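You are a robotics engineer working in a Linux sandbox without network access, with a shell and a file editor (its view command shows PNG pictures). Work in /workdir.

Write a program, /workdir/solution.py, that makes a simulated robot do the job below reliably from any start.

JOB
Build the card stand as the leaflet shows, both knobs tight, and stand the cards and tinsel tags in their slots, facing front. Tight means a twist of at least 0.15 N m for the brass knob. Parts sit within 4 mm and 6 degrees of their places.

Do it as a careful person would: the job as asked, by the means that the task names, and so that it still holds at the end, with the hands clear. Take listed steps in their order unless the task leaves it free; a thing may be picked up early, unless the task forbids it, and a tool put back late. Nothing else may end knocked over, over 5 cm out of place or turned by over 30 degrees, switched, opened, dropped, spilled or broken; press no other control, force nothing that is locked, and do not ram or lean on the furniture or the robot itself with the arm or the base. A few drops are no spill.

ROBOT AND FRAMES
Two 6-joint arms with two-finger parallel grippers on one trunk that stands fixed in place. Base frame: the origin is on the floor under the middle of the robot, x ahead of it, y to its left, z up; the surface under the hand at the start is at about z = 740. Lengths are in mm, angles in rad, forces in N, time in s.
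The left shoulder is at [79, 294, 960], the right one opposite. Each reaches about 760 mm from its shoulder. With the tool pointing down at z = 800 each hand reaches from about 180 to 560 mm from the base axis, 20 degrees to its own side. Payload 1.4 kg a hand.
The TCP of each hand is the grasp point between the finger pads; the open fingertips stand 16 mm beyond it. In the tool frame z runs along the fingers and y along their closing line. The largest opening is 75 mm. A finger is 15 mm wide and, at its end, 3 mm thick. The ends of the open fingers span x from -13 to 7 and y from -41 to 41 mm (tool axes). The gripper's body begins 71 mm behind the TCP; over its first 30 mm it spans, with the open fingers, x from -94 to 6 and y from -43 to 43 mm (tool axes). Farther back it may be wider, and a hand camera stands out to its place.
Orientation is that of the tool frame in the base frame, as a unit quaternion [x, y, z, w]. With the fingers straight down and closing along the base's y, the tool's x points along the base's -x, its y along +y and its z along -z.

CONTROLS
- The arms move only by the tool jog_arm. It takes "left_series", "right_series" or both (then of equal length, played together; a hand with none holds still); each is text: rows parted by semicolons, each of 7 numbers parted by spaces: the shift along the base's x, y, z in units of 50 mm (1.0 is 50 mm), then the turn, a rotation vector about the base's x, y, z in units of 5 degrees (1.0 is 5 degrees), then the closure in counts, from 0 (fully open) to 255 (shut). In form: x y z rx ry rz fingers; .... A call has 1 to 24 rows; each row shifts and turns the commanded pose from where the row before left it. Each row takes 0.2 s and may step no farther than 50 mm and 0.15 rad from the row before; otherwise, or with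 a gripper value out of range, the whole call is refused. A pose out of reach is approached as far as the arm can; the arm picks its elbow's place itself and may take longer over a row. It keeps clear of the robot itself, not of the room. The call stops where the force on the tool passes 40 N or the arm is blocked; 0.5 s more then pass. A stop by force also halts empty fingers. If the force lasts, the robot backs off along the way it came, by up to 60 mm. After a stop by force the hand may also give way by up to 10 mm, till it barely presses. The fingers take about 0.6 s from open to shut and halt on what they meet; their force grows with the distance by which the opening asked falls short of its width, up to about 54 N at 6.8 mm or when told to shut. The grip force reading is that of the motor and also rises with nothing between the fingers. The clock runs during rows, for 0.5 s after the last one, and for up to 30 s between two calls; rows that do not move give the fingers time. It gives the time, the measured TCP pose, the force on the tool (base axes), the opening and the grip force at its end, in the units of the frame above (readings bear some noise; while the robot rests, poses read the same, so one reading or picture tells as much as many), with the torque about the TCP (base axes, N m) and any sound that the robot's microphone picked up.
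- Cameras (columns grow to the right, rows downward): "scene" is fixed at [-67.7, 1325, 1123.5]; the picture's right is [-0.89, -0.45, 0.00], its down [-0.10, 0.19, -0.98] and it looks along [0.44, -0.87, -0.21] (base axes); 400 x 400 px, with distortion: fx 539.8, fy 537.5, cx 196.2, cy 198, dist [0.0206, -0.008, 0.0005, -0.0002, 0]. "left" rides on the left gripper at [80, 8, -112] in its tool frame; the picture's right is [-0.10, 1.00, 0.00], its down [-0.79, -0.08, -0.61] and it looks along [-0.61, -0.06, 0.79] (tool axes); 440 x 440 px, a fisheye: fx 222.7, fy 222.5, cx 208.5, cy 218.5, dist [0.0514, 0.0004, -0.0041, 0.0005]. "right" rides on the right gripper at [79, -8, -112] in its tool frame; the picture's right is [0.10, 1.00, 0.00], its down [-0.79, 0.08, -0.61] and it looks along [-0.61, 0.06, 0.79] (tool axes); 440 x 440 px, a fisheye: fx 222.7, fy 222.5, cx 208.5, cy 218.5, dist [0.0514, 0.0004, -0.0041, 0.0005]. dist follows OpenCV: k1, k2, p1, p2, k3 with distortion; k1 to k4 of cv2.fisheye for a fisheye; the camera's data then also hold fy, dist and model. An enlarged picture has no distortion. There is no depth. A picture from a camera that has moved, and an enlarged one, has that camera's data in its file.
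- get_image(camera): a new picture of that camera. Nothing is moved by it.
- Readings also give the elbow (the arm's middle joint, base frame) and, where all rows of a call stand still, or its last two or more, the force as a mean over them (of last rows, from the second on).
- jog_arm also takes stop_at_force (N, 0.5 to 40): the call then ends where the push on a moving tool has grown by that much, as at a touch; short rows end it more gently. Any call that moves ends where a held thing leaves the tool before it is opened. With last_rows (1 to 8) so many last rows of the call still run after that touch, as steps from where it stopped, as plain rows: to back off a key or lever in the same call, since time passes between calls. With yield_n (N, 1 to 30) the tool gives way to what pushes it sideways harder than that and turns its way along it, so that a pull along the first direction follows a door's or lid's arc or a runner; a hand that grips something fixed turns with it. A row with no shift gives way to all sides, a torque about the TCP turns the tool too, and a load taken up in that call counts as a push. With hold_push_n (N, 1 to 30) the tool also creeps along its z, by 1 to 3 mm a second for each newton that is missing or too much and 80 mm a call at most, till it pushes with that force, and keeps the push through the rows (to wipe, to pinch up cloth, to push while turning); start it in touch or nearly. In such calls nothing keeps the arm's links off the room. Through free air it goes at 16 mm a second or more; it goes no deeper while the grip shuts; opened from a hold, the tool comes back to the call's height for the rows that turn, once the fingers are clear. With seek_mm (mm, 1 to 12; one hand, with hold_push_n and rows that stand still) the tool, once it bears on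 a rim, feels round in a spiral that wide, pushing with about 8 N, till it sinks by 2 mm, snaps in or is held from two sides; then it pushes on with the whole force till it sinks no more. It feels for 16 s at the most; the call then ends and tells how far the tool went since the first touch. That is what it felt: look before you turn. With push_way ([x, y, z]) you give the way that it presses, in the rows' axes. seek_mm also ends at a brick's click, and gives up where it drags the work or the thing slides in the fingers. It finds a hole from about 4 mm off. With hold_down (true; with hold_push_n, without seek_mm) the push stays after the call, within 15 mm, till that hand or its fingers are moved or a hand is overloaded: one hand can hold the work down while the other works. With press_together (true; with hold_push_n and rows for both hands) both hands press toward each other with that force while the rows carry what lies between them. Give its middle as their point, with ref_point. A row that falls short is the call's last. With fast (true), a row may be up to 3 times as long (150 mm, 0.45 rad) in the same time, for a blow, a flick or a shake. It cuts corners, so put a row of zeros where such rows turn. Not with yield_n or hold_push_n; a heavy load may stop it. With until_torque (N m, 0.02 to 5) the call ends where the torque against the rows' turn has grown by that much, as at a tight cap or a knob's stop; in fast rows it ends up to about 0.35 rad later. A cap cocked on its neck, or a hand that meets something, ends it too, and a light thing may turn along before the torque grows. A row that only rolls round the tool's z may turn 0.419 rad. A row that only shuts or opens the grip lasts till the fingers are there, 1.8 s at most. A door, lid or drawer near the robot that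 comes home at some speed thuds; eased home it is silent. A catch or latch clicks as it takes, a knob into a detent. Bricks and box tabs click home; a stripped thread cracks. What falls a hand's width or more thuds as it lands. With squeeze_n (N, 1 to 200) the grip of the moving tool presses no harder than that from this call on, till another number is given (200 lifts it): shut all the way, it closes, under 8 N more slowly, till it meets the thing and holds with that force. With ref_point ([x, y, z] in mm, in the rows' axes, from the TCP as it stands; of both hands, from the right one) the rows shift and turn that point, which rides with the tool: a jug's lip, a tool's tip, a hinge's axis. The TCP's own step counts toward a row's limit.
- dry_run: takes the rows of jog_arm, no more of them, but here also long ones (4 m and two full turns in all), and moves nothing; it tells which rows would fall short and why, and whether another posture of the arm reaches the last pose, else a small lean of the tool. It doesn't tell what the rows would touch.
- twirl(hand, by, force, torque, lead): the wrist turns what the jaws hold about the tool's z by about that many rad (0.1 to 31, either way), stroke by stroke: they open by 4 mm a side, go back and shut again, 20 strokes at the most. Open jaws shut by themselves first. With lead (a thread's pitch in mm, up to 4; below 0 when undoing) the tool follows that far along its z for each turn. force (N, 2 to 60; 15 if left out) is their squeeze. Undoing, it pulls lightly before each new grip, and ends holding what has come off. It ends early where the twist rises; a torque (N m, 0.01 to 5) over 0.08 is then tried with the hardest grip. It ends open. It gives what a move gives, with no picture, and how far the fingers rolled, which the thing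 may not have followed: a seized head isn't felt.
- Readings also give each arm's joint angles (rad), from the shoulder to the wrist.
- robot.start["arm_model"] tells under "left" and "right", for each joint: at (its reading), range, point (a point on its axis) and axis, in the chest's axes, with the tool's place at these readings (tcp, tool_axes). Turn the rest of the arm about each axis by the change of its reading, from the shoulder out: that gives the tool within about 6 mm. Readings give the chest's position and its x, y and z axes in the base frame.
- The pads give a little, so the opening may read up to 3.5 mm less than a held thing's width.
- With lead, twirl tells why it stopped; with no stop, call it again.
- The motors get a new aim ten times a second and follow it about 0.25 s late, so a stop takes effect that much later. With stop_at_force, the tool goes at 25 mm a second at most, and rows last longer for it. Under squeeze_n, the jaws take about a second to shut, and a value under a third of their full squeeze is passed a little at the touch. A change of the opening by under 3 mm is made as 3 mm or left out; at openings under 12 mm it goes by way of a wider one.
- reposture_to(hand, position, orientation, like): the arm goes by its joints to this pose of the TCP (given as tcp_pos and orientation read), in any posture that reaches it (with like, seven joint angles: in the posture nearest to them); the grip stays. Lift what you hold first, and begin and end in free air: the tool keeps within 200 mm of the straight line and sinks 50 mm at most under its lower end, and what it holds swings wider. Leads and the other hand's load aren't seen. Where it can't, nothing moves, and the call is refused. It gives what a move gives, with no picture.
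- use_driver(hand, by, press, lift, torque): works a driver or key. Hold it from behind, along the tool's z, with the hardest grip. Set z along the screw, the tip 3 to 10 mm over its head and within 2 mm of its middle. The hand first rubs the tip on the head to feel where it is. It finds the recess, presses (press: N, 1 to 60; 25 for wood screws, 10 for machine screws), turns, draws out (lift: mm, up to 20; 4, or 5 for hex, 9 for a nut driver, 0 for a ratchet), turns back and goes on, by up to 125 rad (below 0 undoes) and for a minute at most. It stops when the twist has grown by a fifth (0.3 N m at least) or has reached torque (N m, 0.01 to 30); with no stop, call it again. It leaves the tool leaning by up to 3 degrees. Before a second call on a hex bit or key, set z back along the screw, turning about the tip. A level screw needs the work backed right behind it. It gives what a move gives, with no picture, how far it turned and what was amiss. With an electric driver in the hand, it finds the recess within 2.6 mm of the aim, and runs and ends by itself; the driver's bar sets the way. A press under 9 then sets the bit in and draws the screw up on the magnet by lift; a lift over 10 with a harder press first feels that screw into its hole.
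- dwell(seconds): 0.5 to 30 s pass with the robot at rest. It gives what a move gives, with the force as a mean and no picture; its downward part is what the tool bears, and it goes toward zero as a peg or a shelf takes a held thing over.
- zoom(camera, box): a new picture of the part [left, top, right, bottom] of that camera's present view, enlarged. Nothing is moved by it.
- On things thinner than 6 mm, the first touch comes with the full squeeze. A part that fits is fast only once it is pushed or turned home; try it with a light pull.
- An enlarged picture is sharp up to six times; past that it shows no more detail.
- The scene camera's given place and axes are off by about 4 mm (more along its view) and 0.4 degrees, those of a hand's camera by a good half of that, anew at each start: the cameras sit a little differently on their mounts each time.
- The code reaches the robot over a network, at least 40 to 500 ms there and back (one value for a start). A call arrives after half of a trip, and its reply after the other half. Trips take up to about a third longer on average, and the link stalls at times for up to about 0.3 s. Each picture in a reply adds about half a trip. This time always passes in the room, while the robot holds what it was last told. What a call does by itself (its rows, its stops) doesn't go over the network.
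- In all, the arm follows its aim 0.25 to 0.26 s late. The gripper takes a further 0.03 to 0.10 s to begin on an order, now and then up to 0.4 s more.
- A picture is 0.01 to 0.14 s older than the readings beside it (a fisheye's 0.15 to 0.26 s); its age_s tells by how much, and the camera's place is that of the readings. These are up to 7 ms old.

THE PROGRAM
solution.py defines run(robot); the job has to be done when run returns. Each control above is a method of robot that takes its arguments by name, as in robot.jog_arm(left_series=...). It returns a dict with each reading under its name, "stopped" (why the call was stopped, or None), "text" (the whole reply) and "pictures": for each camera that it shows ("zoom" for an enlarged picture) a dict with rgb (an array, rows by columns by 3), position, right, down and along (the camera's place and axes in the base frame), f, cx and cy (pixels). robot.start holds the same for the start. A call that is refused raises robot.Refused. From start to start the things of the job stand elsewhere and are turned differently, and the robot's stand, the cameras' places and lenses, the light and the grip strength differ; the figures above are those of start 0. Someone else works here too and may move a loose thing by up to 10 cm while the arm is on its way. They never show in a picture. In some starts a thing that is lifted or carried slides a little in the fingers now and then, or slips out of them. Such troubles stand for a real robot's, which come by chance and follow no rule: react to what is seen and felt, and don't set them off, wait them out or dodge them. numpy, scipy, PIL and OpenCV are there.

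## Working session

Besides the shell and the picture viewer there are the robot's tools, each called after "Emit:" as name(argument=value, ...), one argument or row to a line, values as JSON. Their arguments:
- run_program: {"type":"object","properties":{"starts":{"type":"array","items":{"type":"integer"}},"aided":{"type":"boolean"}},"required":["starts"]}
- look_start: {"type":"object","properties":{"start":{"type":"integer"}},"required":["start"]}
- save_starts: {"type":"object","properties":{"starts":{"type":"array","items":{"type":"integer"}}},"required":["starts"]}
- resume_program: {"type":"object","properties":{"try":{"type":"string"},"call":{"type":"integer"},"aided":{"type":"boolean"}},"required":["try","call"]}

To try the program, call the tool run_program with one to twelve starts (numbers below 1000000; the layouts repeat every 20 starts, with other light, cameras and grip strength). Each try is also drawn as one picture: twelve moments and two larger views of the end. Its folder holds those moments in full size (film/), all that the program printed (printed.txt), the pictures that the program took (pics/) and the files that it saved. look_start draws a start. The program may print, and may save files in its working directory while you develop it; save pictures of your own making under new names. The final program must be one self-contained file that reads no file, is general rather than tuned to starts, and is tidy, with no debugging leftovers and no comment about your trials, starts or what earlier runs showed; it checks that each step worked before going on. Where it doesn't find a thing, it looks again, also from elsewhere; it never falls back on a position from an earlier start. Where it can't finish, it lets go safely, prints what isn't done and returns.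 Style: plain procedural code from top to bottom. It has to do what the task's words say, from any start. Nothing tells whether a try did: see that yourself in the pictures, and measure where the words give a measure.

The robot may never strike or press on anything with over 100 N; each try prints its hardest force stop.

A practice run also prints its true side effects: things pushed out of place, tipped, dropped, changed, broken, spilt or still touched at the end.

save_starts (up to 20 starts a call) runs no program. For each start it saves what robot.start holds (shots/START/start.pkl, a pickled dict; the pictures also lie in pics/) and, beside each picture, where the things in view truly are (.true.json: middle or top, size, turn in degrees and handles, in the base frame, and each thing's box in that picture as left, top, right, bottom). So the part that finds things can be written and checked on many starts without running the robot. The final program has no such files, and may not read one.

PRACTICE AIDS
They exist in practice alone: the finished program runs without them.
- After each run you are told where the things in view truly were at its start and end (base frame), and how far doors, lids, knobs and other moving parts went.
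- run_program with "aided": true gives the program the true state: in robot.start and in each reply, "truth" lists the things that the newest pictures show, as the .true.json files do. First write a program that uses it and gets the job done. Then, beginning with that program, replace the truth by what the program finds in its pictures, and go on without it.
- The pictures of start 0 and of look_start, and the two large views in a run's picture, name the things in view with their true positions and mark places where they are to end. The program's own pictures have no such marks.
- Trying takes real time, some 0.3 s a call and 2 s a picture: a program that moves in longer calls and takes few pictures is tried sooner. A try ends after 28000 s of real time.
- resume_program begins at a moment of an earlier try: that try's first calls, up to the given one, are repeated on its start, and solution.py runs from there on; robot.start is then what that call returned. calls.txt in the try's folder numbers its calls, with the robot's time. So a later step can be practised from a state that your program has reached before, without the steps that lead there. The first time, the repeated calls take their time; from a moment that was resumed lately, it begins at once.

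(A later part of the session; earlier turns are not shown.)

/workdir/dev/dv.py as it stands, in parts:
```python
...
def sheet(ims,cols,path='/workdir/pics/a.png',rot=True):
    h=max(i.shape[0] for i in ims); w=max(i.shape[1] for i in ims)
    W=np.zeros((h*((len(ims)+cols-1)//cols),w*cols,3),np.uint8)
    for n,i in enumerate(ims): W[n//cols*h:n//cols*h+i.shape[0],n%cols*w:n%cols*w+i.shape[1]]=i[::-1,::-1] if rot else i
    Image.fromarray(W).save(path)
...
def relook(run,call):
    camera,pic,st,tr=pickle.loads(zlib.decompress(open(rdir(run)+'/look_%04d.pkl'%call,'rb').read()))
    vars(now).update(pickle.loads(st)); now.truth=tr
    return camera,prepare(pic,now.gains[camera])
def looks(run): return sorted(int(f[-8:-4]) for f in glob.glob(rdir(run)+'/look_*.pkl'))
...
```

```bash
cd /workdir/dev; sed -n 330,620p p8_job.py; cat p9_run.py
```

```text
    let_sway(step)
    go_and_view(watcher, [name] + supports, wide, stay, busy)
    recheck(wide)
    for _ in range(2):
        say("   doubt", doubt_about([name] + supports))
        if doubt_about([name] + supports) > 0.8:
            go_and_view(watcher, [name] + supports, near, busy=busy)
            look(watcher, supports + [name], near)
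    return recheck


def let_sway(step):
    """The sides and posts have play in the base, so they and the bar may have moved at any touch."""
    for name, _ in step.supports:
        if now.things[name].kind in SWAY:
            loosen(name, SWAY[now.things[name].kind])


def spiral(k):
    """The k-th of some small shifts that spread evenly round the origin."""
    return turn_z(137.5 * k) @ shift(0.55 * np.sqrt(k), 0, 0) @ turn_z(-137.5 * k)


def insert(hand, step):
    name, kind = step.name, now.things[step.name].kind
    way_in = lay_in if kind.endswith("rail") else {"post": stand_in, "bar": thread_on}.get(kind, slot_in)
    for attempt in range(6):
        if attempt % 3 == 0:
            step.sink = 0
            recheck = come_over(hand, step, attempt == 0)
        step.aside = spiral(attempt)
        down = way_in(hand, step, recheck)
        loosen(name, play_of(name) / 4)
        if down:
            recheck()
            if way_in is slot_in and step.depth / 2 < end_heights(step).max() < step.depth - 2:      # it has turned in the fingers
                lower(hand, step, step.depth / 2, -3, 10, (2.5, 2), period=4)
                recheck()
            if is_seated(step, 3.3 if way_in is lay_in else step.depth / 2):
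                break
        lower(hand, step, end_heights(step).min(), step.depth + 12, 12, (2, 2), period=4)
        let_sway(step)
    else:
        raise Trouble("the %s does not go in" % name)
    step.sink = 0
    let_go(hand, carrier_of(step))
    loosen(name, play_of(name))
    if not sits_right(step, other(hand)):
        raise Trouble("the %s does not sit right" % name)


def sits_right(step, hand):
    """Tells whether this hand's camera, from where it is or from other places, shows a part in its seat, and takes that in."""
    name, supports = step.name, [n for n, _ in step.supports]
    tilt = (0.3, 0.3, 2) if now.things[name].kind == "post" else (0.2 if len(supports) > 1 else 1.5, 3, 2)
    for attempt in range(3):
        if attempt:
            go_and_view(hand, [name] + supports, corners_of(name), False)
        if look(hand, supports + [name], corners_of(name))[-1].good and is_seated(step):
            correct(relation(name, now.things[name].parent)[1], -off_seat(step), np.linalg.inv(spread((0.7, 0.7, 0.3), tilt)))
            return True
        loosen(name, play_of(name))
    return False


# ---------------------------------------------------------------- screwing a knob on
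# The top bar is too high for a hand that points straight down, so the slanted hand circles round the stud.

LEAST_TWIST, FIRM_TWIST = 0.3, 0.42       # as read, with about 0.08 N m of the joints' friction


def round_stud(step, grip, angle, height):
    """The tool's pose in a grip on a knob that is turned so far and stands so high over its seat."""
    return seat_of(step) @ shift(0, 0, height) @ turn_z(angle) @ grip


def stroke_range(hand, step, grip):
    """The angles between which the hand can circle."""
    room, ends = fixtures([step.name, "bar", "post 0", "post 1"]), []
    for way in (5, -5):
        angle = 0
        while abs(angle) < 90:
            q, margin = joints_for(hand, round_stud(step, grip, angle + way, 0))
            if min(margin, joints_for(hand, round_stud(step, grip, angle + way, step.depth))[1]) < 0.1 or clearance(hand, q, 44, room) < 8:
                break
            angle += way
        ends.append(angle)
    return ends


def circle(hand, step, grip, start, end, height, push=0.0):
    """Takes the hand round the stud, pressing down (N). Gives the twist that it then bears against a clockwise turn (N m)."""
    parts = np.interp(np.linspace(0, 1, 3 + int(abs(end - start) / 8))[1:], (0, 0.1, 0.85, 1), (0, 0.06, 0.92, 1))
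    path = [joints_for(hand, round_stud(step, grip, start + part * (end - start), height))[0] for part in parts]
    creep(hand, path, [give(hand, q, seat_of(step)[:3, 3] + 15 * UP, np.zeros(3), -push * UP) for q in path])
    strain = (arm_joints(hand, now.arms[hand].aim)[0] + now.arms[hand].sag - read_joints(hand)) * STIFFNESS / 1000
    T = inv(seat_of(step)) @ pose_of(hand) @ inv(grip)
    say("     circle %.0f" % end, T[:3, 3], "ang %.1f" % heading(T), "j6 %.2f" % strain[5], now.reply[hand + "_wrist_torque"][2], now.reply[hand + "_width"], now.reply["text"].split("sound")[-1][:60] if "sound" in now.reply["text"] else "")
    return now.reply[hand + "_wrist_torque"][2]


def round_knob(step):
    return apply(seat_of(step), list(product((-25, 25), (-40, 40), (-40, 45))))


def knob_gap(step, lifts=(0,)):
    """How far the knob is seen to stand over the bar, whose end it may have lifted by one of these heights.
    A picture tells little of the depth, so the knob is taken to be where the line of sight passes nearest to the stud."""
    gaps, hole, thing = [], step.supports[0][1], now.things["bar"]
    rest, far_end = thing.pose, shift(0, -hole[1, 3], 0)
    for camera in HANDS:
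        pic, fits = take_picture(camera, round_knob(step)), []
        knob = fit_thing(camera, pic, step.name, extra=spread((2, 2, 3), 2))
        for lift in lifts:
            thing.pose = rest @ far_end @ turn_x(lift / (2 * hole[1, 3]) / DEG) @ inv(far_end)
            fits.append(fit_thing(camera, pic, "bar", extra=spread((2, 2, 3), 0.8)))
        thing.pose, bar = rest, max(fits, key=lambda fit: fit.merit)
        off = (inv(bar.pose) @ knob.pose - hole)[:3, 3]
        sight = unit((inv(bar.pose) @ (knob.pose - pose_of(camera + " camera")))[:3, 3])
        if knob.good and bar.good and knob.weight > 5 and abs(sight[2]) < 0.8:
            gaps.append(off[2] - sight[2] * (off[:2] @ sight[:2]) / (sight[:2] @ sight[:2]))
        say("     gap", camera[0], off, sight[2].round(1), ["m%.2f w%.0f" % (fit.matched, fit.weight) for fit in (knob, bar)], np.array(gaps))
    return np.nan if not gaps else np.mean(gaps) if np.ptp(gaps) < 4 else max(gaps)


def leave_knob(hand, step, angle, height):
    """Opens the fingers, circles back to where the wrist has room, and draws the hand off."""
    send({hand: aims_along(hand, [joints_now(hand)])[-1:]}, squeeze_n=200)
    set_opening(hand, 44)
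    circle(hand, step, step.grip, angle, 0, height)
    follow(hand, straight(hand, pose_of(hand) @ shift(0, 0, -45)), 0.4)


def start_thread(hand, step):
    """Sets the held knob on its stud and turns it, till a light pull shows that the thread has caught."""
    name, rim = step.name, step.depth
    for attempt in range(9):
        if attempt % 3 == 0:
            recheck = come_over(hand, step, attempt == 0)
        step.aside = spiral(attempt)
        hover(hand, step, np.eye(4), shift(0, 0, rim + 6), recheck, (0.8, 0.8, 2))
        if lower(hand, step, rim + 5, rim - 2.5, 9, (0, 0)) > rim - 1:       # it stands on the stud's tip: feel round
            lower(hand, step, rim - 2.5, rim - 2.5, 24, (5, 5), push=-0.8 * UP)
        grip = inv(now.things[name].pose)
        step.hand, step.grip = hand, shift(0, 0, 14.5) @ frame(grip[:3, :3]) @ inv(PAD)
        last = stroke_range(hand, step, grip)[1]
        circle(hand, step, grip, 0, last, rim - 2, 2)
        loosen(name, play_of(name) / 8)
        for height in (rim + 8, rim + 13):
            circle(hand, step, grip, last, last, height)
            gap = knob_gap(step, (0, 5, 10, 15))
            if abs(gap - rim - 1.5) > 2:
                break
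        if gap < rim + 1.5:
            circle(hand, step, grip, last, last, rim - 2)
            put(name, "bar", step.supports[0][1] @ shift(0, 0, rim - 2), spread((1, 1, 1.5), 2))
            now.arms[hand].held = None
            return leave_knob(hand, step, last, rim - 2)
        follow(hand, straight(hand, shift(0, 0, 10) @ pose_of(hand)), 0.3)
        circle(hand, step, grip, last, 0, rim + 17)
        let_sway(step)
    raise Trouble("the %s does not catch the thread" % name)


def tighten(step):
    """Screws the knob down stroke by stroke in a light grip. Once it bears on the bar, the hardest grip turns it
    in short steps till the twist is well over the one asked for."""
    name, hand, grip = step.name, step.hand, step.grip
    first, last = stroke_range(hand, step, grip)
    say("range", first, last, grip[:3, 2])
    now.arms[hand].opening, angle, twist, gap = 44, 0, 0.0, step.depth
    travel(hand, joints_for(hand, round_stud(step, grip, 0, 1) @ shift(0, 0, -45))[0])
    busy = [round_stud(step, grip, angle, 1) @ shift(0, 0, -back) for angle in np.linspace(first, last, 3) for back in (0, 45)]
    let_sway(step)
    go_and_view(other(hand), [name, "bar"], round_knob(step), busy=busy)
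    for camera in (other(hand), hand):
        look(camera, ["bar", name], round_knob(step))
    settle(hand, round_stud(step, grip, 0, 1), PAD, grip[:3, 2], (2, 2, 2), 3, straight(hand, round_stud(step, grip, 0, 1)))
    try:
        for stroke in range(45):
            set_opening(hand, 42)
            circle(hand, step, grip, angle, first, 1)
            angle = first
            if stroke % 3 == 0 or twist > 0.18:
                gap = np.nan_to_num(knob_gap(step), nan=gap - 0.5)
                now.things[name].pose[2, 3] = step.supports[0][1][2, 3] + np.clip(gap, 0, step.depth)
            goal, firm, twists = round_stud(step, grip, first, 1), twist > 0.18 or gap < 0.3, []
            if np.linalg.norm(miss(hand, goal, PAD)[:3]) > 2.5:
                settle(hand, goal, PAD, -UP, (2, 2, 2), 2)
            set_opening(hand, 0, squeeze_n=200 if firm else 15)
            if now.reply[hand + "_width"] < 18:
                raise Trouble("the %s is not on its stud" % name)
            for end in np.linspace(first, last, 12 if firm else 5 if gap < 1.8 else 2)[1:]:
                twists.append(circle(hand, step, grip, angle, end, 1, 1.5))
                angle, twist = end, np.median(twists[-3:]) if firm else twists[-1]
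                if (len(twists) > 2 and twist > FIRM_TWIST) if firm else twist > 0.18:
                    break
            if firm and gap < 2.5 and twist > LEAST_TWIST:
                return
        raise Trouble("the %s does not get tight" % name)
    finally:
        leave_knob(hand, step, angle, 1)


# ---------------------------------------------------------------- one step of the leaflet

def fit_part(step):
    name, thing = step.name, now.things[step.name]
    for leeway in (0, 2, 3.5):
        places = places_for(step, grips_of(thing.kind), leeway=leeway)
        if cheapest(places, fixtures([name]), [12], 2)[1:]:
            break
    for _ in range(6):
        hand = thing.parent if thing.parent in HANDS else pick_up(name, places)
        place, grip, meeting = choose_handover(hand, step, places)
        if place:
            relabel(name, inv(place.twin))
            return (start_thread if thing.kind == "knob" else insert)(hand, step)
        if grip:
            hand_over(hand, grip, meeting)
        elif not is_card(name):
            set_down(hand, places)
    raise Trouble("no way to place the " + name)


def do_step(step):
    step.sink = 0
    if now.things[step.name].kind == "knob":
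        for k, y in enumerate((148, -148)):      # the posts sway with the bar now, and show best where its holes are
            put("post %d" % k, "bar", shift(0, y, -170), spread(0.1, 0.1))
        if holder_of(step.name) != "base":
            fit_part(step)
        tighten(step)
    elif holder_of(step.name) != "base" or not (is_seated(step) or sits_right(step, HANDS[int(seat_of(step)[1, 3] < 0)])):
        fit_part(step)


def do_first_step(step, stops):
    """Draws the base near before the first side goes in. That takes both hands, so a held side goes back into the rack."""
    if pose_of("base")[0, 3] > stops[-1] + 12 and holder_of(step.name) != "base":
        if holder_of(step.name) in HANDS:
            insert(holder_of(step.name), make_step(step.name, [("rack", shift(0, 0, 6))], 14))
        draw_base(stops)
    do_step(step)


def confirm(step):
    """Looks at a part once more, and puts it back if it has left its seat."""
    if holder_of(step.name) not in HANDS:
        refind(step.name)
    do_step(step)


def take_stock(name):
    """After a trouble, finds the base again, and finds out whether a part is still in the hand, or else where it is."""
    hand, step = now.things[name].parent, now.steps.get(name)
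    if hand in HANDS:
        loosen(name, play_of(name))
        if not holds(hand, now.arms[hand].width):
            now.arms[hand].held, (x, y, _) = None, corners_of(name).mean(0)
            if np.linalg.norm(off_seat(step)[:3]) < 50:          # it may have stayed in its seat
                put(name, carrier_of(step), inv(pose_of(carrier_of(step))) @ seat_of(step) @ shift(0, 0, 3), spread((1, 2, 3), 2))
            else:
                put(name, None, shift(x, y, TABLE_Z) @ ways_to_lie(now.things[name].kind)[0], spread(30, 20))
    refind("base")
    if name != "base" and holder_of(name) not in HANDS:
        refind(name)


def try_to(action, name, *arguments):
    """Tells whether an action on a thing worked within a few attempts."""
    for attempt in range(8):
        now.whim = 2.5 * min(attempt, 3)     # a new attempt prefers other grips
        try:
            if attempt:
                now.meetings = {hand: [] for hand in HANDS}
                doubt_arms(0.03 * (attempt > 1))
                take_stock(name)
            action(*arguments)
            return True
        except Exception as trouble:
            print("%s: %s" % (name, trouble))
            say("TROUBLE", name, trouble if isinstance(trouble, Trouble) else traceback.format_exc())
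    return False


# ---------------------------------------------------------------- the job

def build(undone):
    """Follows the leaflet, striking each step off the list when it has worked."""
    survey()
    sort_tags()
    steps = leaflet_steps()
    frame_steps, card_steps = steps[:10], steps[10:]
    now.steps = {step.name: step for step in steps}
    undone[:] = now.steps
    stops = stops_for_base()
    for step in frame_steps:
        if step.name == "bar":                           # the posts have gone in close behind the rails
            undone += [rail.name for rail in steps[2:5] if not try_to(confirm, rail.name, rail)]
        if not (try_to(do_first_step, step.name, step, stops) if step is steps[0] else try_to(do_step, step.name, step)):
            return
        undone.remove(step.name)
    home = pose_of("rack")
    try_to(slide_rack, "rack", shift(min(0, 235 - home[0, 3]), 0, 0) @ home)
    for step in card_steps:
        if not try_to(do_step, step.name, step):
            break
        undone.remove(step.name)
    else:
        undone += [step.name for step in card_steps if not try_to(confirm, step.name, step)]
    clear_hands()
    if not try_to(slide_rack, "rack", home, 9):         # lifted, since its front may hang over the table's edge
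        undone.append("putting the rack back")


def clear_hands():
    for hand in HANDS:
        if now.arms[hand].held:
            try_to(set_down, now.arms[hand].held, hand)


def run(robot):
    begin(robot)
    lay_out()
    undone = ["the whole stand"]
    try:
        build(undone)
    except Exception as trouble:
        print(trouble)
    clear_hands()
    for hand in HANDS:
        try_to(park, "base", hand)
    print("Not done: " + ", ".join(undone) if undone else "The stand is built and all cards and tags are in.")
```

```bash
cd /workdir/dev; cat harness.py; cat dg.sh gl.sh; ls ../runs/039_start8 | head -30; ls ../runs/039_start8/film; df -h /workdir | tail -1
```

```text
# ================================================================ development harness
import pickle, base64, zlib, time, traceback
np.set_printoptions(precision=1, suppress=True, linewidth=170)
DEV = SimpleNamespace(calls=0, pics=0, shot=0, truth=None, log=[], t0=time.time())
TRUE_NAMES = {"stand base": "base", "stepped side": "side", "top bar": "bar", "tinsel tag": "tag"}


class Spy:
    def __init__(self, robot):
        self.robot, self.start, self.Refused = robot, robot.start, robot.Refused

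    def __getattr__(self, name):
        def call(**kw):
            r = getattr(self.robot, name)(**kw)
            DEV.calls += 1
            DEV.pics += name in ("zoom", "get_image")
            if r.get("truth") and name in ("zoom", "get_image"):
                DEV.truth = r["truth"]
            if r.get("stopped"):
                say("STOPPED", r["stopped"])
            DEV.log.append((DEV.calls, name, kw, {k: v for k, v in r.items() if k != "pictures"}))
            return r
        return call


def say(*a):
    print("%4d" % DEV.calls, *a, file=open("say.txt", "a"))


def pretty(step):
    return "[%5.1f %5.1f %5.1f |%5.1f %5.1f %5.1f]" % tuple(step / [1, 1, 1, DEG, DEG, DEG])


def freeze():
    d = {k: v for k, v in vars(now).items() if k not in ("robot", "lenses")}
    d["reply"] = {k: v for k, v in now.reply.items() if k not in ("pictures", "truth")}
    d["lenses"] = {c: dict({k: v for k, v in l.items() if k not in ("rgb", "image")}, image=np.zeros((l["image"].shape[0], 1))) for c, l in now.lenses.items()}
    return pickle.dumps(d)


def checkpoint(label):
    open("state_%04d.pkl" % DEV.calls, "wb").write(freeze())
    say("==", label, "t=%.0f real=%.0f pics=%d" % (now.reply["time_s"], time.time() - DEV.t0, DEV.pics), "cpu=%.0f" % time.process_time())


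_measure, _take_picture = measure, take_picture


def take_picture(camera, *a, **k):
    pic = _take_picture(camera, *a, **k)
    pic["call"] = DEV.calls
    open("look_%04d.pkl" % DEV.calls, "wb").write(zlib.compress(pickle.dumps((camera, {k: v for k, v in pic.items() if k != "image"}, freeze(), DEV.truth)), 1))
    return pic


def measure(camera, pic, name, *a, **k):
    fit = _measure(camera, pic, name, *a, **k)
    if VERBOSE or not fit.good:
        say("   %s %-11s m%.2f w%4.1f c%.2f %s %s" % (camera[0], name, fit.matched, fit.weight, fit.colour, pretty(fit.step), "" if fit.good else "BAD"))
    return fit


def traced(name, show=lambda *a: ""):
    inner = globals()[name]

    def outer(*a, **k):
        if name in CHECKPOINTS:
            checkpoint(name + " " + str(show(*a)))
        else:
            say(" ", name, show(*a))
        return inner(*a, **k)
    globals()[name] = outer


CHECKPOINTS = ("do_step", "insert", "tighten")
traced("tighten", lambda s: s.name)
traced("do_step", lambda s, *a: s.name)
traced("insert", lambda h, s, *a: h + " " + s.name)
traced("refind", lambda n: n)
traced("slide", lambda n, g, w, s, goals, *a: "%s %s" % (n, [T[:2, 3] for T in goals]))
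traced("hand_over", lambda h, *a: h)
traced("close_on", lambda h, n, g, *a: "%s %s pad %s z %s" % (h, n, (g.pose @ PAD)[:3, 3], g.pose[:3, 2].round(2)))
traced("set_down", lambda h, *a: h)
_run, _pick_up = run, pick_up


def pick_up(name, places):
    hand = _pick_up(name, places)
    if name in DEV.drops:
        DEV.drops.remove(name)
        way = DEV.rng.uniform((-10, -40, 30), (35, 40, 90))
        path = find_path(hand, joints_for(hand, shift(*way) @ pose_of(hand))[0])
        if path is not None:
            follow(hand, path[1:])
        set_opening(hand, now.arms[hand].width + 8)
        set_opening(hand, 0)
        say("DROPPED", name, way)
        raise Trouble("dropped for practice")
    return hand


def run(robot):
    spy = Spy(robot)
    DEV.rng = np.random.default_rng(int(abs(sum(robot.start["left_tcp_pos"] + robot.start["right_tcp_pos"])) * 10))
    DEV.drops = [str(DEV.rng.choice(group)) for group in DROPS]
    try:
        if STATE:
            vars(now).update(pickle.loads(zlib.decompress(base64.b64decode(STATE))))
            now.robot, DEV.calls = spy, FIRST_CALL
            experiment()
        elif FRESH:
            begin(spy)
            experiment()
        else:
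            _run(spy)
    except Exception:
        say(traceback.format_exc())
        print(traceback.format_exc()[-120:])
    checkpoint("end")
    pickle.dump(DEV.log, open("log.pkl", "wb"))
#!/bin/bash
# dg.sh RUN from to [all]
f=$(ls -d /workdir/runs/$1*)/say.txt
if [ -z "$4" ]; then awk -v a=$2 -v b=$3 '$1>=a && $1<=b' $f | grep -v "^ *[0-9]* *[lrs] [a-z]\|settle" | sed 's/  */ /g; s/\[ /[/g; s/ real=.*//' | cut -c1-150
else awk -v a=$2 -v b=$3 '$1>=a && $1<=b' $f | sed 's/  */ /g; s/\[ /[/g; s/ real=.*//; s/\(settle \[[^]]*\]\).*/\1/' | cut -c1-150; fi
#!/bin/bash
# gl.sh RUN "step name": glides, troubles and checks of one step
f=$(ls -d /workdir/runs/$1*)/say.txt
awk -v n="$2" '/== do_step/{on=index($0,"do_step " n " ")>0} on' $f | grep "glide\|TROUBLE\|seated\|close_on\|== insert" | sed 's/  */ /g; s/\[ /[/g; s/ t=.*//; s/glide //' | cut -c1-120 | head -${3:-40}
calls.txt
film
film.png
log.pkl
look_0002.pkl
look_0004.pkl
look_0006.pkl
look_0008.pkl
look_0010.pkl
look_0012.pkl
look_0014.pkl
look_0016.pkl
look_0032.pkl
look_0034.pkl
look_0042.pkl
look_0044.pkl
look_0046.pkl
look_0048.pkl
look_0055.pkl
look_0056.pkl
look_0065.pkl
look_0066.pkl
look_0069.pkl
look_0070.pkl
look_0075.pkl
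look_0076.pkl
look_0080.pkl
look_0081.pkl
look_0085.pkl
look_0087.pkl
00_0s.png
01_43s.png
02_93s.png
03_140s.png
04_203s.png
05_325s.png
06_457s.png
07_709s.png
08_833s.png
09_974s.png
10_1205s.png
11_1396s.png
/dev/vda        252G  6.7G   75G   9% /
```

```bash
cd /workdir/dev; cat p3_models.py | head -101; cat dv.py | head -80; cat lk.py
```

```text
# ---------------------------------------------------------------- the parts
# A part's model has x through its thickness, y along its length and z up from its foot.

WOOD, PINE, TRAY, DARK, WHITE = (160, 128, 85), (230, 200, 125), (178, 130, 78), (70, 55, 35), (235, 232, 195)
RED, GREEN, BLUE, BRASS, BLACK = (155, 55, 48), (70, 128, 80), (59, 78, 108), (130, 90, 22), (55, 55, 48)
CARD_THICK = 2.3


def slot_marks(top, length, middles, colour):
    return [box(around(0, 3.4), around(y, length), (top, top + 0.05), colour, "mark") for y in middles]


def base_model():
    pieces = [box((-85, 85), (-170, 170), (0, 22), PINE), box((-85.05, -85), (-70, 70), (4, 18), (210, 90, 75), "mark")]
    for s in (-1, 1):
        pieces += [box(around(65, 32), around(s * 148, 32), (22, 56), PINE),
                   box(around(65, 14.8), around(s * 148, 14.8), (56, 56.05), DARK, "mark"),
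                   box((-78.8, 42.2), around(s * 118, 10.2), (22, 22.05), DARK, "mark")]
    return make_model(pieces)


def side_model():
    pieces, blocks = [], []
    for y, top in ((40, 40), (0, 78), (-40, 116)):
        pieces += [box((-4.5, 4.5), (y - 20, y + 20), (0, top - 8), WHITE)]
        pieces += [box((-4.5, 4.5), (y + s * 11.4, y + s * 20), (top - 8, top), WHITE) for s in (-1, 1)]
        blocks += [box((-4.5, 4.5), (y - 20, y + 20), (0, top), WHITE)]
    return make_model(pieces, blocks)


def rail_model(colour, length, middles):
    pieces = [box((-11, 11), (-165, 165), (6, 26), colour)]
    pieces += [box((-11, 11), ys, (0, 6), colour) for ys in ((-165, -123), (-113, 113), (123, 165))]
    return make_model(pieces + slot_marks(26, length, middles, np.multiply(colour, 0.45)),
                      [box((-11, 11), (-165, 165), (0, 26), colour)])


def bar_model():
    holes = [prism(disc(4.3, 8, y), 2, ends, (110, 110, 95), "mark") for y in (-148, 148) for ends in ((20, 20.05), (-0.05, 0))]
    return make_model([box((-11, 11), (-165, 165), (0, 20), WHITE)] + slot_marks(20, 179, [0], (110, 110, 95)) + holes)


def post_model():
    return make_model([box((-7, 7), (-7, 7), (0, 170), (250, 210, 135)), prism(disc(3, 8), 2, (170, 197.5), (90, 70, 35), "shiny")])


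def knob_model():
    rings = ((12.4, 0), (12.4, 16), (10.2, 20.3), (5.3, 23.3))
    return make_model([hull([(x, y, z) for r, z in rings for x, y in disc(r, 16)], BRASS, "shiny")],
                      [box((-12.5, 12.5), (-12.5, 12.5), (0, 24), BRASS)])


def card_model(width, height, colour, face=None, border=0):
    card, front = box(around(0, CARD_THICK), around(0, width), (0, height), colour), -CARD_THICK / 2
    marks = [box((front - 0.05, front), around(0, width - 2 * border), (border, height - border), face, "mark")] if face else []
    return make_model([card] + marks, [card])


def tag_model(colour):
    outline = [(s * y, z) for s in (-1, 1) for y, z in ((35.2, 0), (35.2, 83), (20, 99))]
    face = [(s * y, z) for s in (-1, 1) for y, z in ((33.6, 1.5), (33.6, 82.3), (19.3, 97.5))]
    front = -CARD_THICK / 2
    card, tinsel = prism(outline, 0, (front, -front), (205, 52, 34)), box((-9, front), (-18, 18), (32, 72), (125, 115, 45), "rough")
    return make_model([card, prism(face, 0, (front - 0.05, front), colour, "mark"), tinsel], [card, tinsel])


@lru_cache(maxsize=None)
def hand_model(opening):
    pieces = [box((-97, 8), (-43, 43), (-89, -68), BLACK, "rough"), box((-75, -14), (-31, 31), (-150, -89), BLACK, "rough"),
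              box((-14, 75), (-12, 12), (-133, -117), BLACK, "rough"), box((75, 104), (-21, 21), (-140, -117), BLACK, "rough")]
    sections = ((16, -7, 3), (-15, -33, 7), (-52, -90, 23), (-68, -97, 23))
    for s in (-1, 1):
        for pair in zip(sections, sections[1:]):
            pieces.append(hull([(x, s * (opening / 2 + y), z) for z, back, thick in pair
                                for x in (back, 7.5) for y in (0, thick)], BLACK, "rough"))
    return make_model(pieces, pieces[:3] + [box((72, 104), (-21, 21), (-140, -105), BLACK)] + pieces[4:])


WRIST = make_model([box((-42, 42), (-38, 38), (-36, 105), BLACK, "rough")])
FOREARM_LINK = make_model([box((-100, -20), (-40, 40), (-40, 200), WHITE, "rough"),
                           box((-90, 36), (-42, 42), (200, 281), BLACK, "rough")])
UPPER_LINK = make_model([box((-45, 45), (-50, 50), (-45, 305), WHITE, "rough")])
TABLE = make_model([box((-3000, 3000), (-3000, 3000), (TABLE_Z - 300, TABLE_Z), WOOD, "rough")])
TRUNK = make_model([box((-200, 165), (-410, 410), (772, 864), BLACK, "rough"), box((-200, 100), (-70, 70), (864, 1600), BLACK, "rough")]
                   + [box((15, 105), around(y, 90), (864, 950), BLACK, "rough") for y in (-300, 300)])
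LEAFLET = make_model([hull([(x, y, z) for y in (30, 560) for x, z in ((145, 0), (230, 320), (400, 0), (400, 320))], WHITE)])
TUB = make_model([box((160, 420), (-340, -108), (0, 120), WHITE)])
RACK = make_model([box((-35, 305), (-82, 168), (0, 20), TRAY)]
                  + [box(around(x, 10.2), around(0, 121), (20, 20.05), DARK, "mark") for x in (0, 80)])
POST_TRAY = make_model([box((-41, 41), (-162, 106), (0, 9), TRAY)])

HOLDERS = ("base", "rack", "post tray")
BEAMS = ("red rail", "green rail", "blue rail", "bar")
MODELS = {"base": base_model(), "side": side_model(), "post": post_model(), "bar": bar_model(), "knob": knob_model(),
          "red rail": rail_model(RED, 73, (-118.5, -39.5, 39.5, 118.5)), "green rail": rail_model(GREEN, 73, (-79, 0, 79)),
          "blue rail": rail_model(BLUE, 141, (-75, 75)), "winter card": card_model(178, 127, (245, 250, 220)),
          "navy card": card_model(140, 108, (200, 190, 160), (60, 68, 90)), "yellow card": card_model(140, 108, (165, 140, 45), (235, 215, 170), 3.8),
          "green tag": tag_model((38, 125, 58)), "white tag": tag_model((215, 180, 145)),
          "rack": RACK, "post tray": POST_TRAY}
import glob,pickle,time,json,sys
for _f in sorted(glob.glob('/workdir/dev/p[1-9]_*.py')): exec(compile(open(_f).read(),_f,'exec'))
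from PIL import Image
np.set_printoptions(precision=2,suppress=True,linewidth=170)
def load(run,f='log.pkl'): return pickle.load(open(sorted(glob.glob(f'/workdir/runs/{run}*/{f}'))[0],'rb'))
def overlay(pic,scene,groups,up,k=2):
    im=cv2.resize(pic['rgb'],None,fx=k,fy=k,interpolation=cv2.INTER_CUBIC)
    for w in groups:
        f=edge_samples(pic,scene,w,up,spread(.01,.01))
        if not f: continue
        tot,_=edge_match(f,np.zeros(len(f['uv'])),0.8)
        for uv,t in zip(f['uv'],tot):
            cv2.circle(im,tuple(np.round(((uv+.5)*k-.5)*8).astype(int)),7,(0,255,0) if t>.08 else (255,0,255),-1,cv2.LINE_AA,3)
    return im
def sheet(ims,cols,path='/workdir/pics/a.png',rot=True):
    h=max(i.shape[0] for i in ims); w=max(i.shape[1] for i in ims)
    W=np.zeros((h*((len(ims)+cols-1)//cols),w*cols,3),np.uint8)
    for n,i in enumerate(ims): W[n//cols*h:n//cols*h+i.shape[0],n%cols*w:n%cols*w+i.shape[1]]=i[::-1,::-1] if rot else i
    Image.fromarray(W).save(path)
def ray(pic,C,u,v,rot=True):
    if rot: u,v=439-u,439-v
    x=(u+.5-pic['cx'])/pic['f']; y=(v+.5-pic['cy'])/pic.get('fy',pic['f'])
    if pic.get('model')=='fisheye':
        r=np.hypot(x,y); t=r; k=pic['dist']
        for _ in range(9): t=r/(1+k[0]*t**2+k[1]*t**4+k[2]*t**6+k[3]*t**8)
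        x,y=x/r*np.tan(t),y/r*np.tan(t)
    W=inv(C); return W[:3,3],W[:3,:3]@unit(np.array([x,y,1]))
def onplane(r,ax,val): o,d=r; return (o+d*(val-o[ax])/d[ax]).round(1)
def truth(s):
    seen={}
    for c in ['scene','left','right']:
        for t in json.load(open(f'/workdir/shots/{s%20}/pics/000_{c}.true.json'))['things']: seen[(t['name'],tuple(t['centre']))]=t
    T=list(seen.values()); g=lambda n:sorted([t for t in T if t['name']==n],key=lambda t:t['centre'][0])
    b=g('stand base')[0]; sd=g('stepped side')[0]; po=g('post')
    o=dict(base=shift(*b['centre'][:2],740)@turn_z(b['yaw']+90),rack=shift(*sd['centre'][:2],740)@turn_z(sd['yaw']+90))
    a,c=np.array(po[0]['centre']),np.array(po[1]['centre']); m=(a+c)/2
    o['post tray']=shift(m[0],m[1],740)@turn_z(np.arctan2(*(c-a)[1::-1])/DEG); o['all']=T
    for n,k in(('red rail',)*2,('green rail',)*2,('blue rail',)*2,('top bar','bar')):
        t=g(n)[0]; o[k]=shift(*t['centre'])@turn_z(t['yaw']-90)@shift(0,0,-10 if k=='bar' else -13)
    return o
def fmt(T): return '(%.1f %.1f %.1f | %.1f)'%(*T[:3,3],heading(T))
import zlib
def say(*a): print(*a)
def pretty(step): return "[%5.1f %5.1f %5.1f |%5.1f %5.1f %5.1f]" % tuple(step / [1, 1, 1, DEG, DEG, DEG])
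def rdir(run): return sorted(glob.glob(f'/workdir/runs/{run}*'))[0]
def thaw(run,call): vars(now).update(pickle.load(open(rdir(run)+'/state_%04d.pkl'%call,'rb')))
def relook(run,call):
    camera,pic,st,tr=pickle.loads(zlib.decompress(open(rdir(run)+'/look_%04d.pkl'%call,'rb').read()))
    vars(now).update(pickle.loads(st)); now.truth=tr
    return camera,prepare(pic,now.gains[camera])
def looks(run): return sorted(int(f[-8:-4]) for f in glob.glob(rdir(run)+'/look_*.pkl'))
def drawn(camera,pic,names,k=1.5):
    all_names,scene,up=view_from(pose_of(camera+' camera'))
    im=overlay(pic,scene,[[all_names.index(n)] for n in names],up,k)
    return im if camera=='scene' else im[::-1,::-1].copy()
def who(hand,q,opening,load=None):
    links=arm_links(hand,q,opening); out=[]
    items=[(n,placed(n)) for n,t in now.things.items() if t.kind and t.parent not in HANDS]+list(zip(('table','trunk','leaflet','tub'),now.furniture))
    parts=[('%s%d'%(n,i),b[None]) for n,l in zip(('hand','wrist','fore','upper'),links[:3]) for i,b in enumerate(blocks_of([l]))]
    if load: parts+=[('load',blocks_of([(load[0],links[0][1]@load[1])]))]
    out=[(round(gap(b,blocks_of([it])),1),p,n) for p,b in parts for n,it in items]
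    return sorted(out)[:4]
"""lk.py RUN COLS call:name,name ... ; refits and draws"""
exec(open('/workdir/dev/dv.py').read())
ims=[]; check_slots=lambda *a:None
for a in sys.argv[3:]:
    c,_,names=a.partition(':'); names=[n.replace('_',' ') for n in names.split(',') if n]
    c=str(min(looks(sys.argv[1]),key=lambda k:abs(k-int(c)+.1))); camera,pic=relook(sys.argv[1],int(c))
    for n in names:
        f=measure(camera,pic,n); print(c,camera,n,'m%.2f w%.1f c%.2f'%(f.matched,f.weight,f.colour),pretty(f.step),'sd',pretty(np.sqrt(np.diag(relation(n,camera+' camera')[2]))))
    im=drawn(camera,pic,names,float(__import__("os").environ.get("K",1.25))); cv2.putText(im,c+camera[0],(4,16),0,.55,(255,255,0),1); ims.append(im)
sheet(ims,int(sys.argv[2]),rot=False)
```

```bash
cd /workdir/dev; for s in 8 9 1; do echo == $s; n=$(grep -n "DROPPED knob" ../runs/039_start$s/say.txt | cut -d: -f1); tail -n +$((n-4)) ../runs/039_start$s/say.txt | sed 's/  */ /g; s/\[ /[/g' | cut -c1-110 | grep -v "^ *[0-9]* *[lr] base" | head -24; done
```

```text
== 8
 540 close_on right knob 1 pad [0. 0. 14.5] z [0. -0.7 -0.7]
 541 settle [4.7 3.7 -0.6 | -0.4 0.7 0.7] [-1.9 -6.8 10.3 -3.2 -1. 0.7] [0. 0.2 -0.4]
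 542 settle [1.5 1.5 -0.5 | -0.4 0.3 0.1] [-2.1 -7.3 9.6 -6.5 0.1 1.8] [-0.2 0.1 -0.3]
 544 glide [-1.0 -2.0 32.7 | -0.6 0.3 0.0] [17.4 17.6] [0.3, 1.1, -4.5]
 547 DROPPED knob 1 [9.3 -2.5 72.4]
 547 TROUBLE knob 1 dropped for practice
 547 refind base
 549 refind knob 1
 558 TROUBLE knob 1 cannot find the knob 1
 558 refind base
 560 refind knob 1
 570 TROUBLE knob 1 cannot find the knob 1
 570 refind base
 572 refind knob 1
 582 TROUBLE knob 1 cannot find the knob 1
 582 refind base
 583 refind knob 1
 593 TROUBLE knob 1 cannot find the knob 1
 593 refind base
 594 refind knob 1
 604 TROUBLE knob 1 cannot find the knob 1
 604 refind base
 605 refind knob 1
 615 TROUBLE knob 1 cannot find the knob 1
== 9
 444 close_on left knob 1 pad [0. 0. 14.5] z [0. -0.3 -1. ]
 445 settle [0.6 0.3 -0.9 | 0.0 0.1 -0.1] [-7.4 -10.6 6.7 -7.3 3.1 -7.4] [0.1 0. -0.1]
 446 settle [-0.3 1.6 0.1 | -0.2 -0.1 0.2] [-7.8 -10.4 5.5 -8. 2.8 -5.4] [-0. -0.1 -0.1]
 448 glide [1.2 -1.0 33.1 | -0.1 -0.4 -0.1] [18.4 18.5] [-1.0, -0.1, -1.5]
 451 DROPPED knob 1 [0. 11.4 78.1]
 451 TROUBLE knob 1 dropped for practice
 451 refind base
 453 refind knob 1
 455 == do_step knob 1 t=1016 real=1303 pics=129 cpu=92
 455 refind knob 1
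 457 TROUBLE knob 1 no grip on the knob 1
 457 refind base
 459 refind knob 1
 461 r knob 1 m0.86 w 9.9 c0.42 [0.7 2.3 0.4 | 0.2 1.0 -1.0] 
 461 == do_step knob 1 t=1029 real=1315 pics=132 cpu=95
 461 refind knob 1
 462 r knob 1 m0.86 w 9.9 c0.42 [1.0 1.2 -0.1 | 0.9 1.1 -1.3] 
 462 TROUBLE knob 1 no grip on the knob 1
 462 refind base
 463 refind knob 1
 464 r knob 1 m0.94 w 8.0 c0.44 [2.0 2.1 0.7 | -0.0 1.2 -2.2] 
 464 == do_step knob 1 t=1029 real=1322 pics=135 cpu=99
 464 refind knob 1
 465 r knob 1 m0.88 w 8.5 c0.40 [-0.9 -1.8 -0.3 | -0.2 -0.9 -0.6] 
== 1
 550 settle [2.8 4.3 -0.8 | -0.4 0.7 1.4] [-3.2 -10.1 -3.6 5.9 -1.7 -4.6] [0.2 -0.5 -1. ]
 551 settle [4.0 4.7 0.5 | -0.3 0.5 0.4] [-5.3 -13. 7.7 7.3 -3.9 -6.3] [0.8 -0.4 0.5]
 552 settle [-0.0 -1.2 -1.1 | 0.1 -0.1 -0.1] [-3.7 -12.2 7.7 7.4 -2.9 -4.6] [-0.1 0.3 -0.1]
 554 glide [-0.4 -0.5 33.2 | -0.4 0.2 -0.2] [19.5 19.5] [-0.1, -1.5, -1.8]
 557 DROPPED knob 1 [5.9 -13.5 63.6]
 557 TROUBLE knob 1 dropped for practice
 557 refind base
 559 refind knob 1
 569 TROUBLE knob 1 cannot find the knob 1
 569 refind base
 571 refind knob 1
 581 TROUBLE knob 1 cannot find the knob 1
 581 refind base
 583 refind knob 1
 593 TROUBLE knob 1 cannot find the knob 1
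 593 refind base
 595 refind knob 1
 603 == do_step knob 1 t=1378 real=1749 pics=164 cpu=119
 603 refind knob 1
 611 l knob 1 m0.57 w10.9 c0.55 [8.3 -3.6 4.0 | -3.8 3.9 -1.1] 
 614 r knob 1 m0.00 w21.2 c0.02 [0.0 0.0 0.0 | 0.0 -0.0 0.0] BAD
 614 TROUBLE knob 1 the knob 1 is not where it was
 614 refind base
 616 refind knob 1
```

```bash
cd /workdir/dev; cat > raw.py <<'E'
"""raw.py RUN COLS call ... ; raw pictures"""
exec(open('/workdir/dev/dv.py').read())
ims=[]; K=float(__import__("os").environ.get("K",1))
for a in sys.argv[3:]:
    run,_,c=a.rpartition('/'); run=run or sys.argv[1]
    c=min(looks(run),key=lambda k:abs(k-int(c)+.1)); camera,pic=relook(run,c)
    im=cv2.resize(pic['rgb'],(int(440*K),)*2,interpolation=cv2.INTER_AREA if K<1 else cv2.INTER_CUBIC)[::-1,::-1].copy()
    cv2.putText(im,run[-2:]+' '+str(c)+camera[0],(4,16),0,.55,(255,255,0),1); ims.append(im)
sheet(ims,int(sys.argv[2]),rot=False)
E
K=0.9 python3 raw.py 039_start8 3 550 552 555 558 039_start9/455 039_start9/462; grep -a "knob" ../runs/039_start8/printed.txt | sort | uniq -c | head
```

```text
      1 Not done: knob 1, winter card, navy card, yellow card, tag 0, tag 3, tag 5, tag 1, tag 2, tag 4, tag 6
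      7 knob 1: cannot find the knob 1
      1 knob 1: dropped for practice
```

View /workdir/pics/a.png

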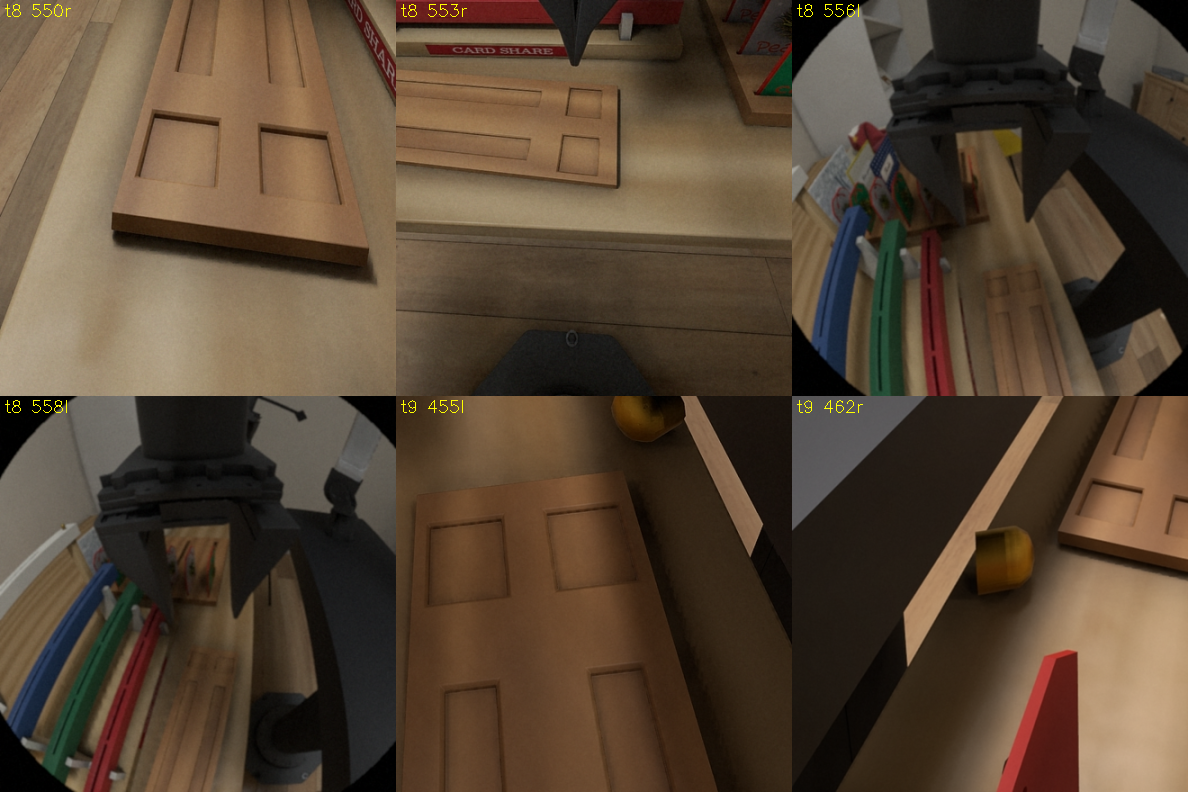

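```bash
cd /workdir/dev; A=""; for s in 0 2 3 4 5 6 7; do c=$(grep -a "DROPPED side" ../runs/039_start$s/say.txt | awk '{print $1}'); grep -a "DROPPED side" ../runs/039_start$s/say.txt; A="$A 039_start$s/$((c+6))"; done; K=0.7 python3 raw.py 039 4 $A; sed -n '/^def template/,$p' p2_vision.py
```

```text
  78 DROPPED side 1 [ 10.7 -33.   50. ]
  47 DROPPED side 0 [32.2 20.2 59.1]
  46 DROPPED side 0 [32.1 13.2 77.8]
  82 DROPPED side 1 [22.9 19.5 44.5]
  23 DROPPED side 0 [12.3 34.4 43.5]
  84 DROPPED side 1 [34.9  8.2 60. ]
  75 DROPPED side 1 [-2.9  7.9 42.5]
def template(group, eye):
    """Of a group of (model, pose) as seen from a point: points on level edges with their headings,
    and points on faces with their colours."""
    scene, up = [(model, shift(*-eye) @ T) for model, T in group], np.array([0, 0, 1.0])
    edges = np.concatenate([apply(T, model["edges"]) for model, T in group])
    lengths = np.linalg.norm(edges[:, 1] - edges[:, 0], axis=1)
    edges = edges[(np.abs(edges[:, 0, 2] - edges[:, 1, 2]) < 0.1) & (lengths > min(12, lengths.max() / 4))]
    rim = np.array([[*(a + (b - a) * t), np.arctan2(b[1] - a[1], b[0] - a[0])] for a, b in edges
                    for t in np.linspace(0, 1, 2 + int(np.sqrt(np.linalg.norm(b - a)) / 2))[1:-1]])
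    rays = rim[:, :3] - eye
    rim = rim[cast(scene, unit(rays), up)[0] > np.linalg.norm(rays, axis=1) - 0.5]
    rng = np.random.default_rng(0)
    rays = unit(np.vstack([apply(T, [*rng.uniform(m["low"], m["high"], (4 + 20 // len(group), 3)), *m["middles"]])
                           for m, T in scene]))
    depth, colours, hit = cast(scene, rays, up)
    return rim, (eye + rays * depth[:, None])[hit >= 0], colours[hit >= 0]


def search_plane(pic, camera, pattern, middle, reach, headings, count):
    """The likeliest places and headings of a template on the table, within reach of a point."""
    rim, face, colours = pattern
    cell, inner = 4.0, int(reach / 4)
    border = int(np.linalg.norm(np.vstack([rim[:, :2], face[:, :2]]), axis=1).max() / cell) + 2
    steps = np.arange(-inner - border, inner + border + 1) * cell
    grid = np.stack(np.meshgrid(middle[0] + steps, middle[1] + steps, indexing="ij"), -1)

    @lru_cache(maxsize=None)
    def flattened(level):
        P = apply(inv(camera), np.insert(grid, 2, TABLE_Z + 7 * level, 2)).astype(np.float32)
        uv = project(pic, P)
        rgb = sample(pic, uv)
        return rgb, in_picture(pic, uv), np.gradient(np.log(rgb + 20), axis=(0, 1))

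    @lru_cache(maxsize=None)
    def edges_along(level, way):
        _, inside, (gx, gy) = flattened(level)
        sine, cosine = np.sin(way * np.pi / 12), np.cos(way * np.pi / 12)
        across, along = (np.sqrt(cv2.transform(g * g, np.ones((1, 3)))) for g in (gy * cosine - gx * sine, gx * cosine + gy * sine))
        return cv2.GaussianBlur(np.clip(across - 0.5 * along, 0, 0.15) / 0.15 * inside, (0, 0), 0.8)

    @lru_cache(maxsize=None)
    def likeness(level, colour):
        rgb, inside, _ = flattened(level)
        return cv2.GaussianBlur(colour_match(rgb, np.array(colour, np.float32)) * inside, (0, 0), 0.8)

    tints = [likeness(round(p[2] / 7), tuple(np.round(c / 8) * 8)) for p, c in zip(face, colours)]
    scores = np.zeros((len(headings), 2 * inner + 1, 2 * inner + 1), np.float32)
    for score, angle in zip(scores, headings):
        lines = [edges_along(round(p[2] / 7), round((p[3] + angle * DEG) * 12 / np.pi) % 12) for p in rim]
        for layers, points in ((lines, rim), (tints, face)):
            cells = np.round(apply(turn_z(angle), points[:, :3])[:, :2] / cell).astype(int) + border
            score += sum(layer[i:i + len(score), j:j + len(score)] for layer, (i, j) in zip(layers, cells)) / len(points)
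    peaks = np.argwhere(scores == maximum_filter(scores, (5, 7, 7)))
    peaks = peaks[np.argsort(-scores[tuple(peaks.T)])[:count]]
    return [(scores[a, i, j], shift(*grid[border + i, border + j], TABLE_Z) @ turn_z(headings[a])) for a, i, j in peaks]
```

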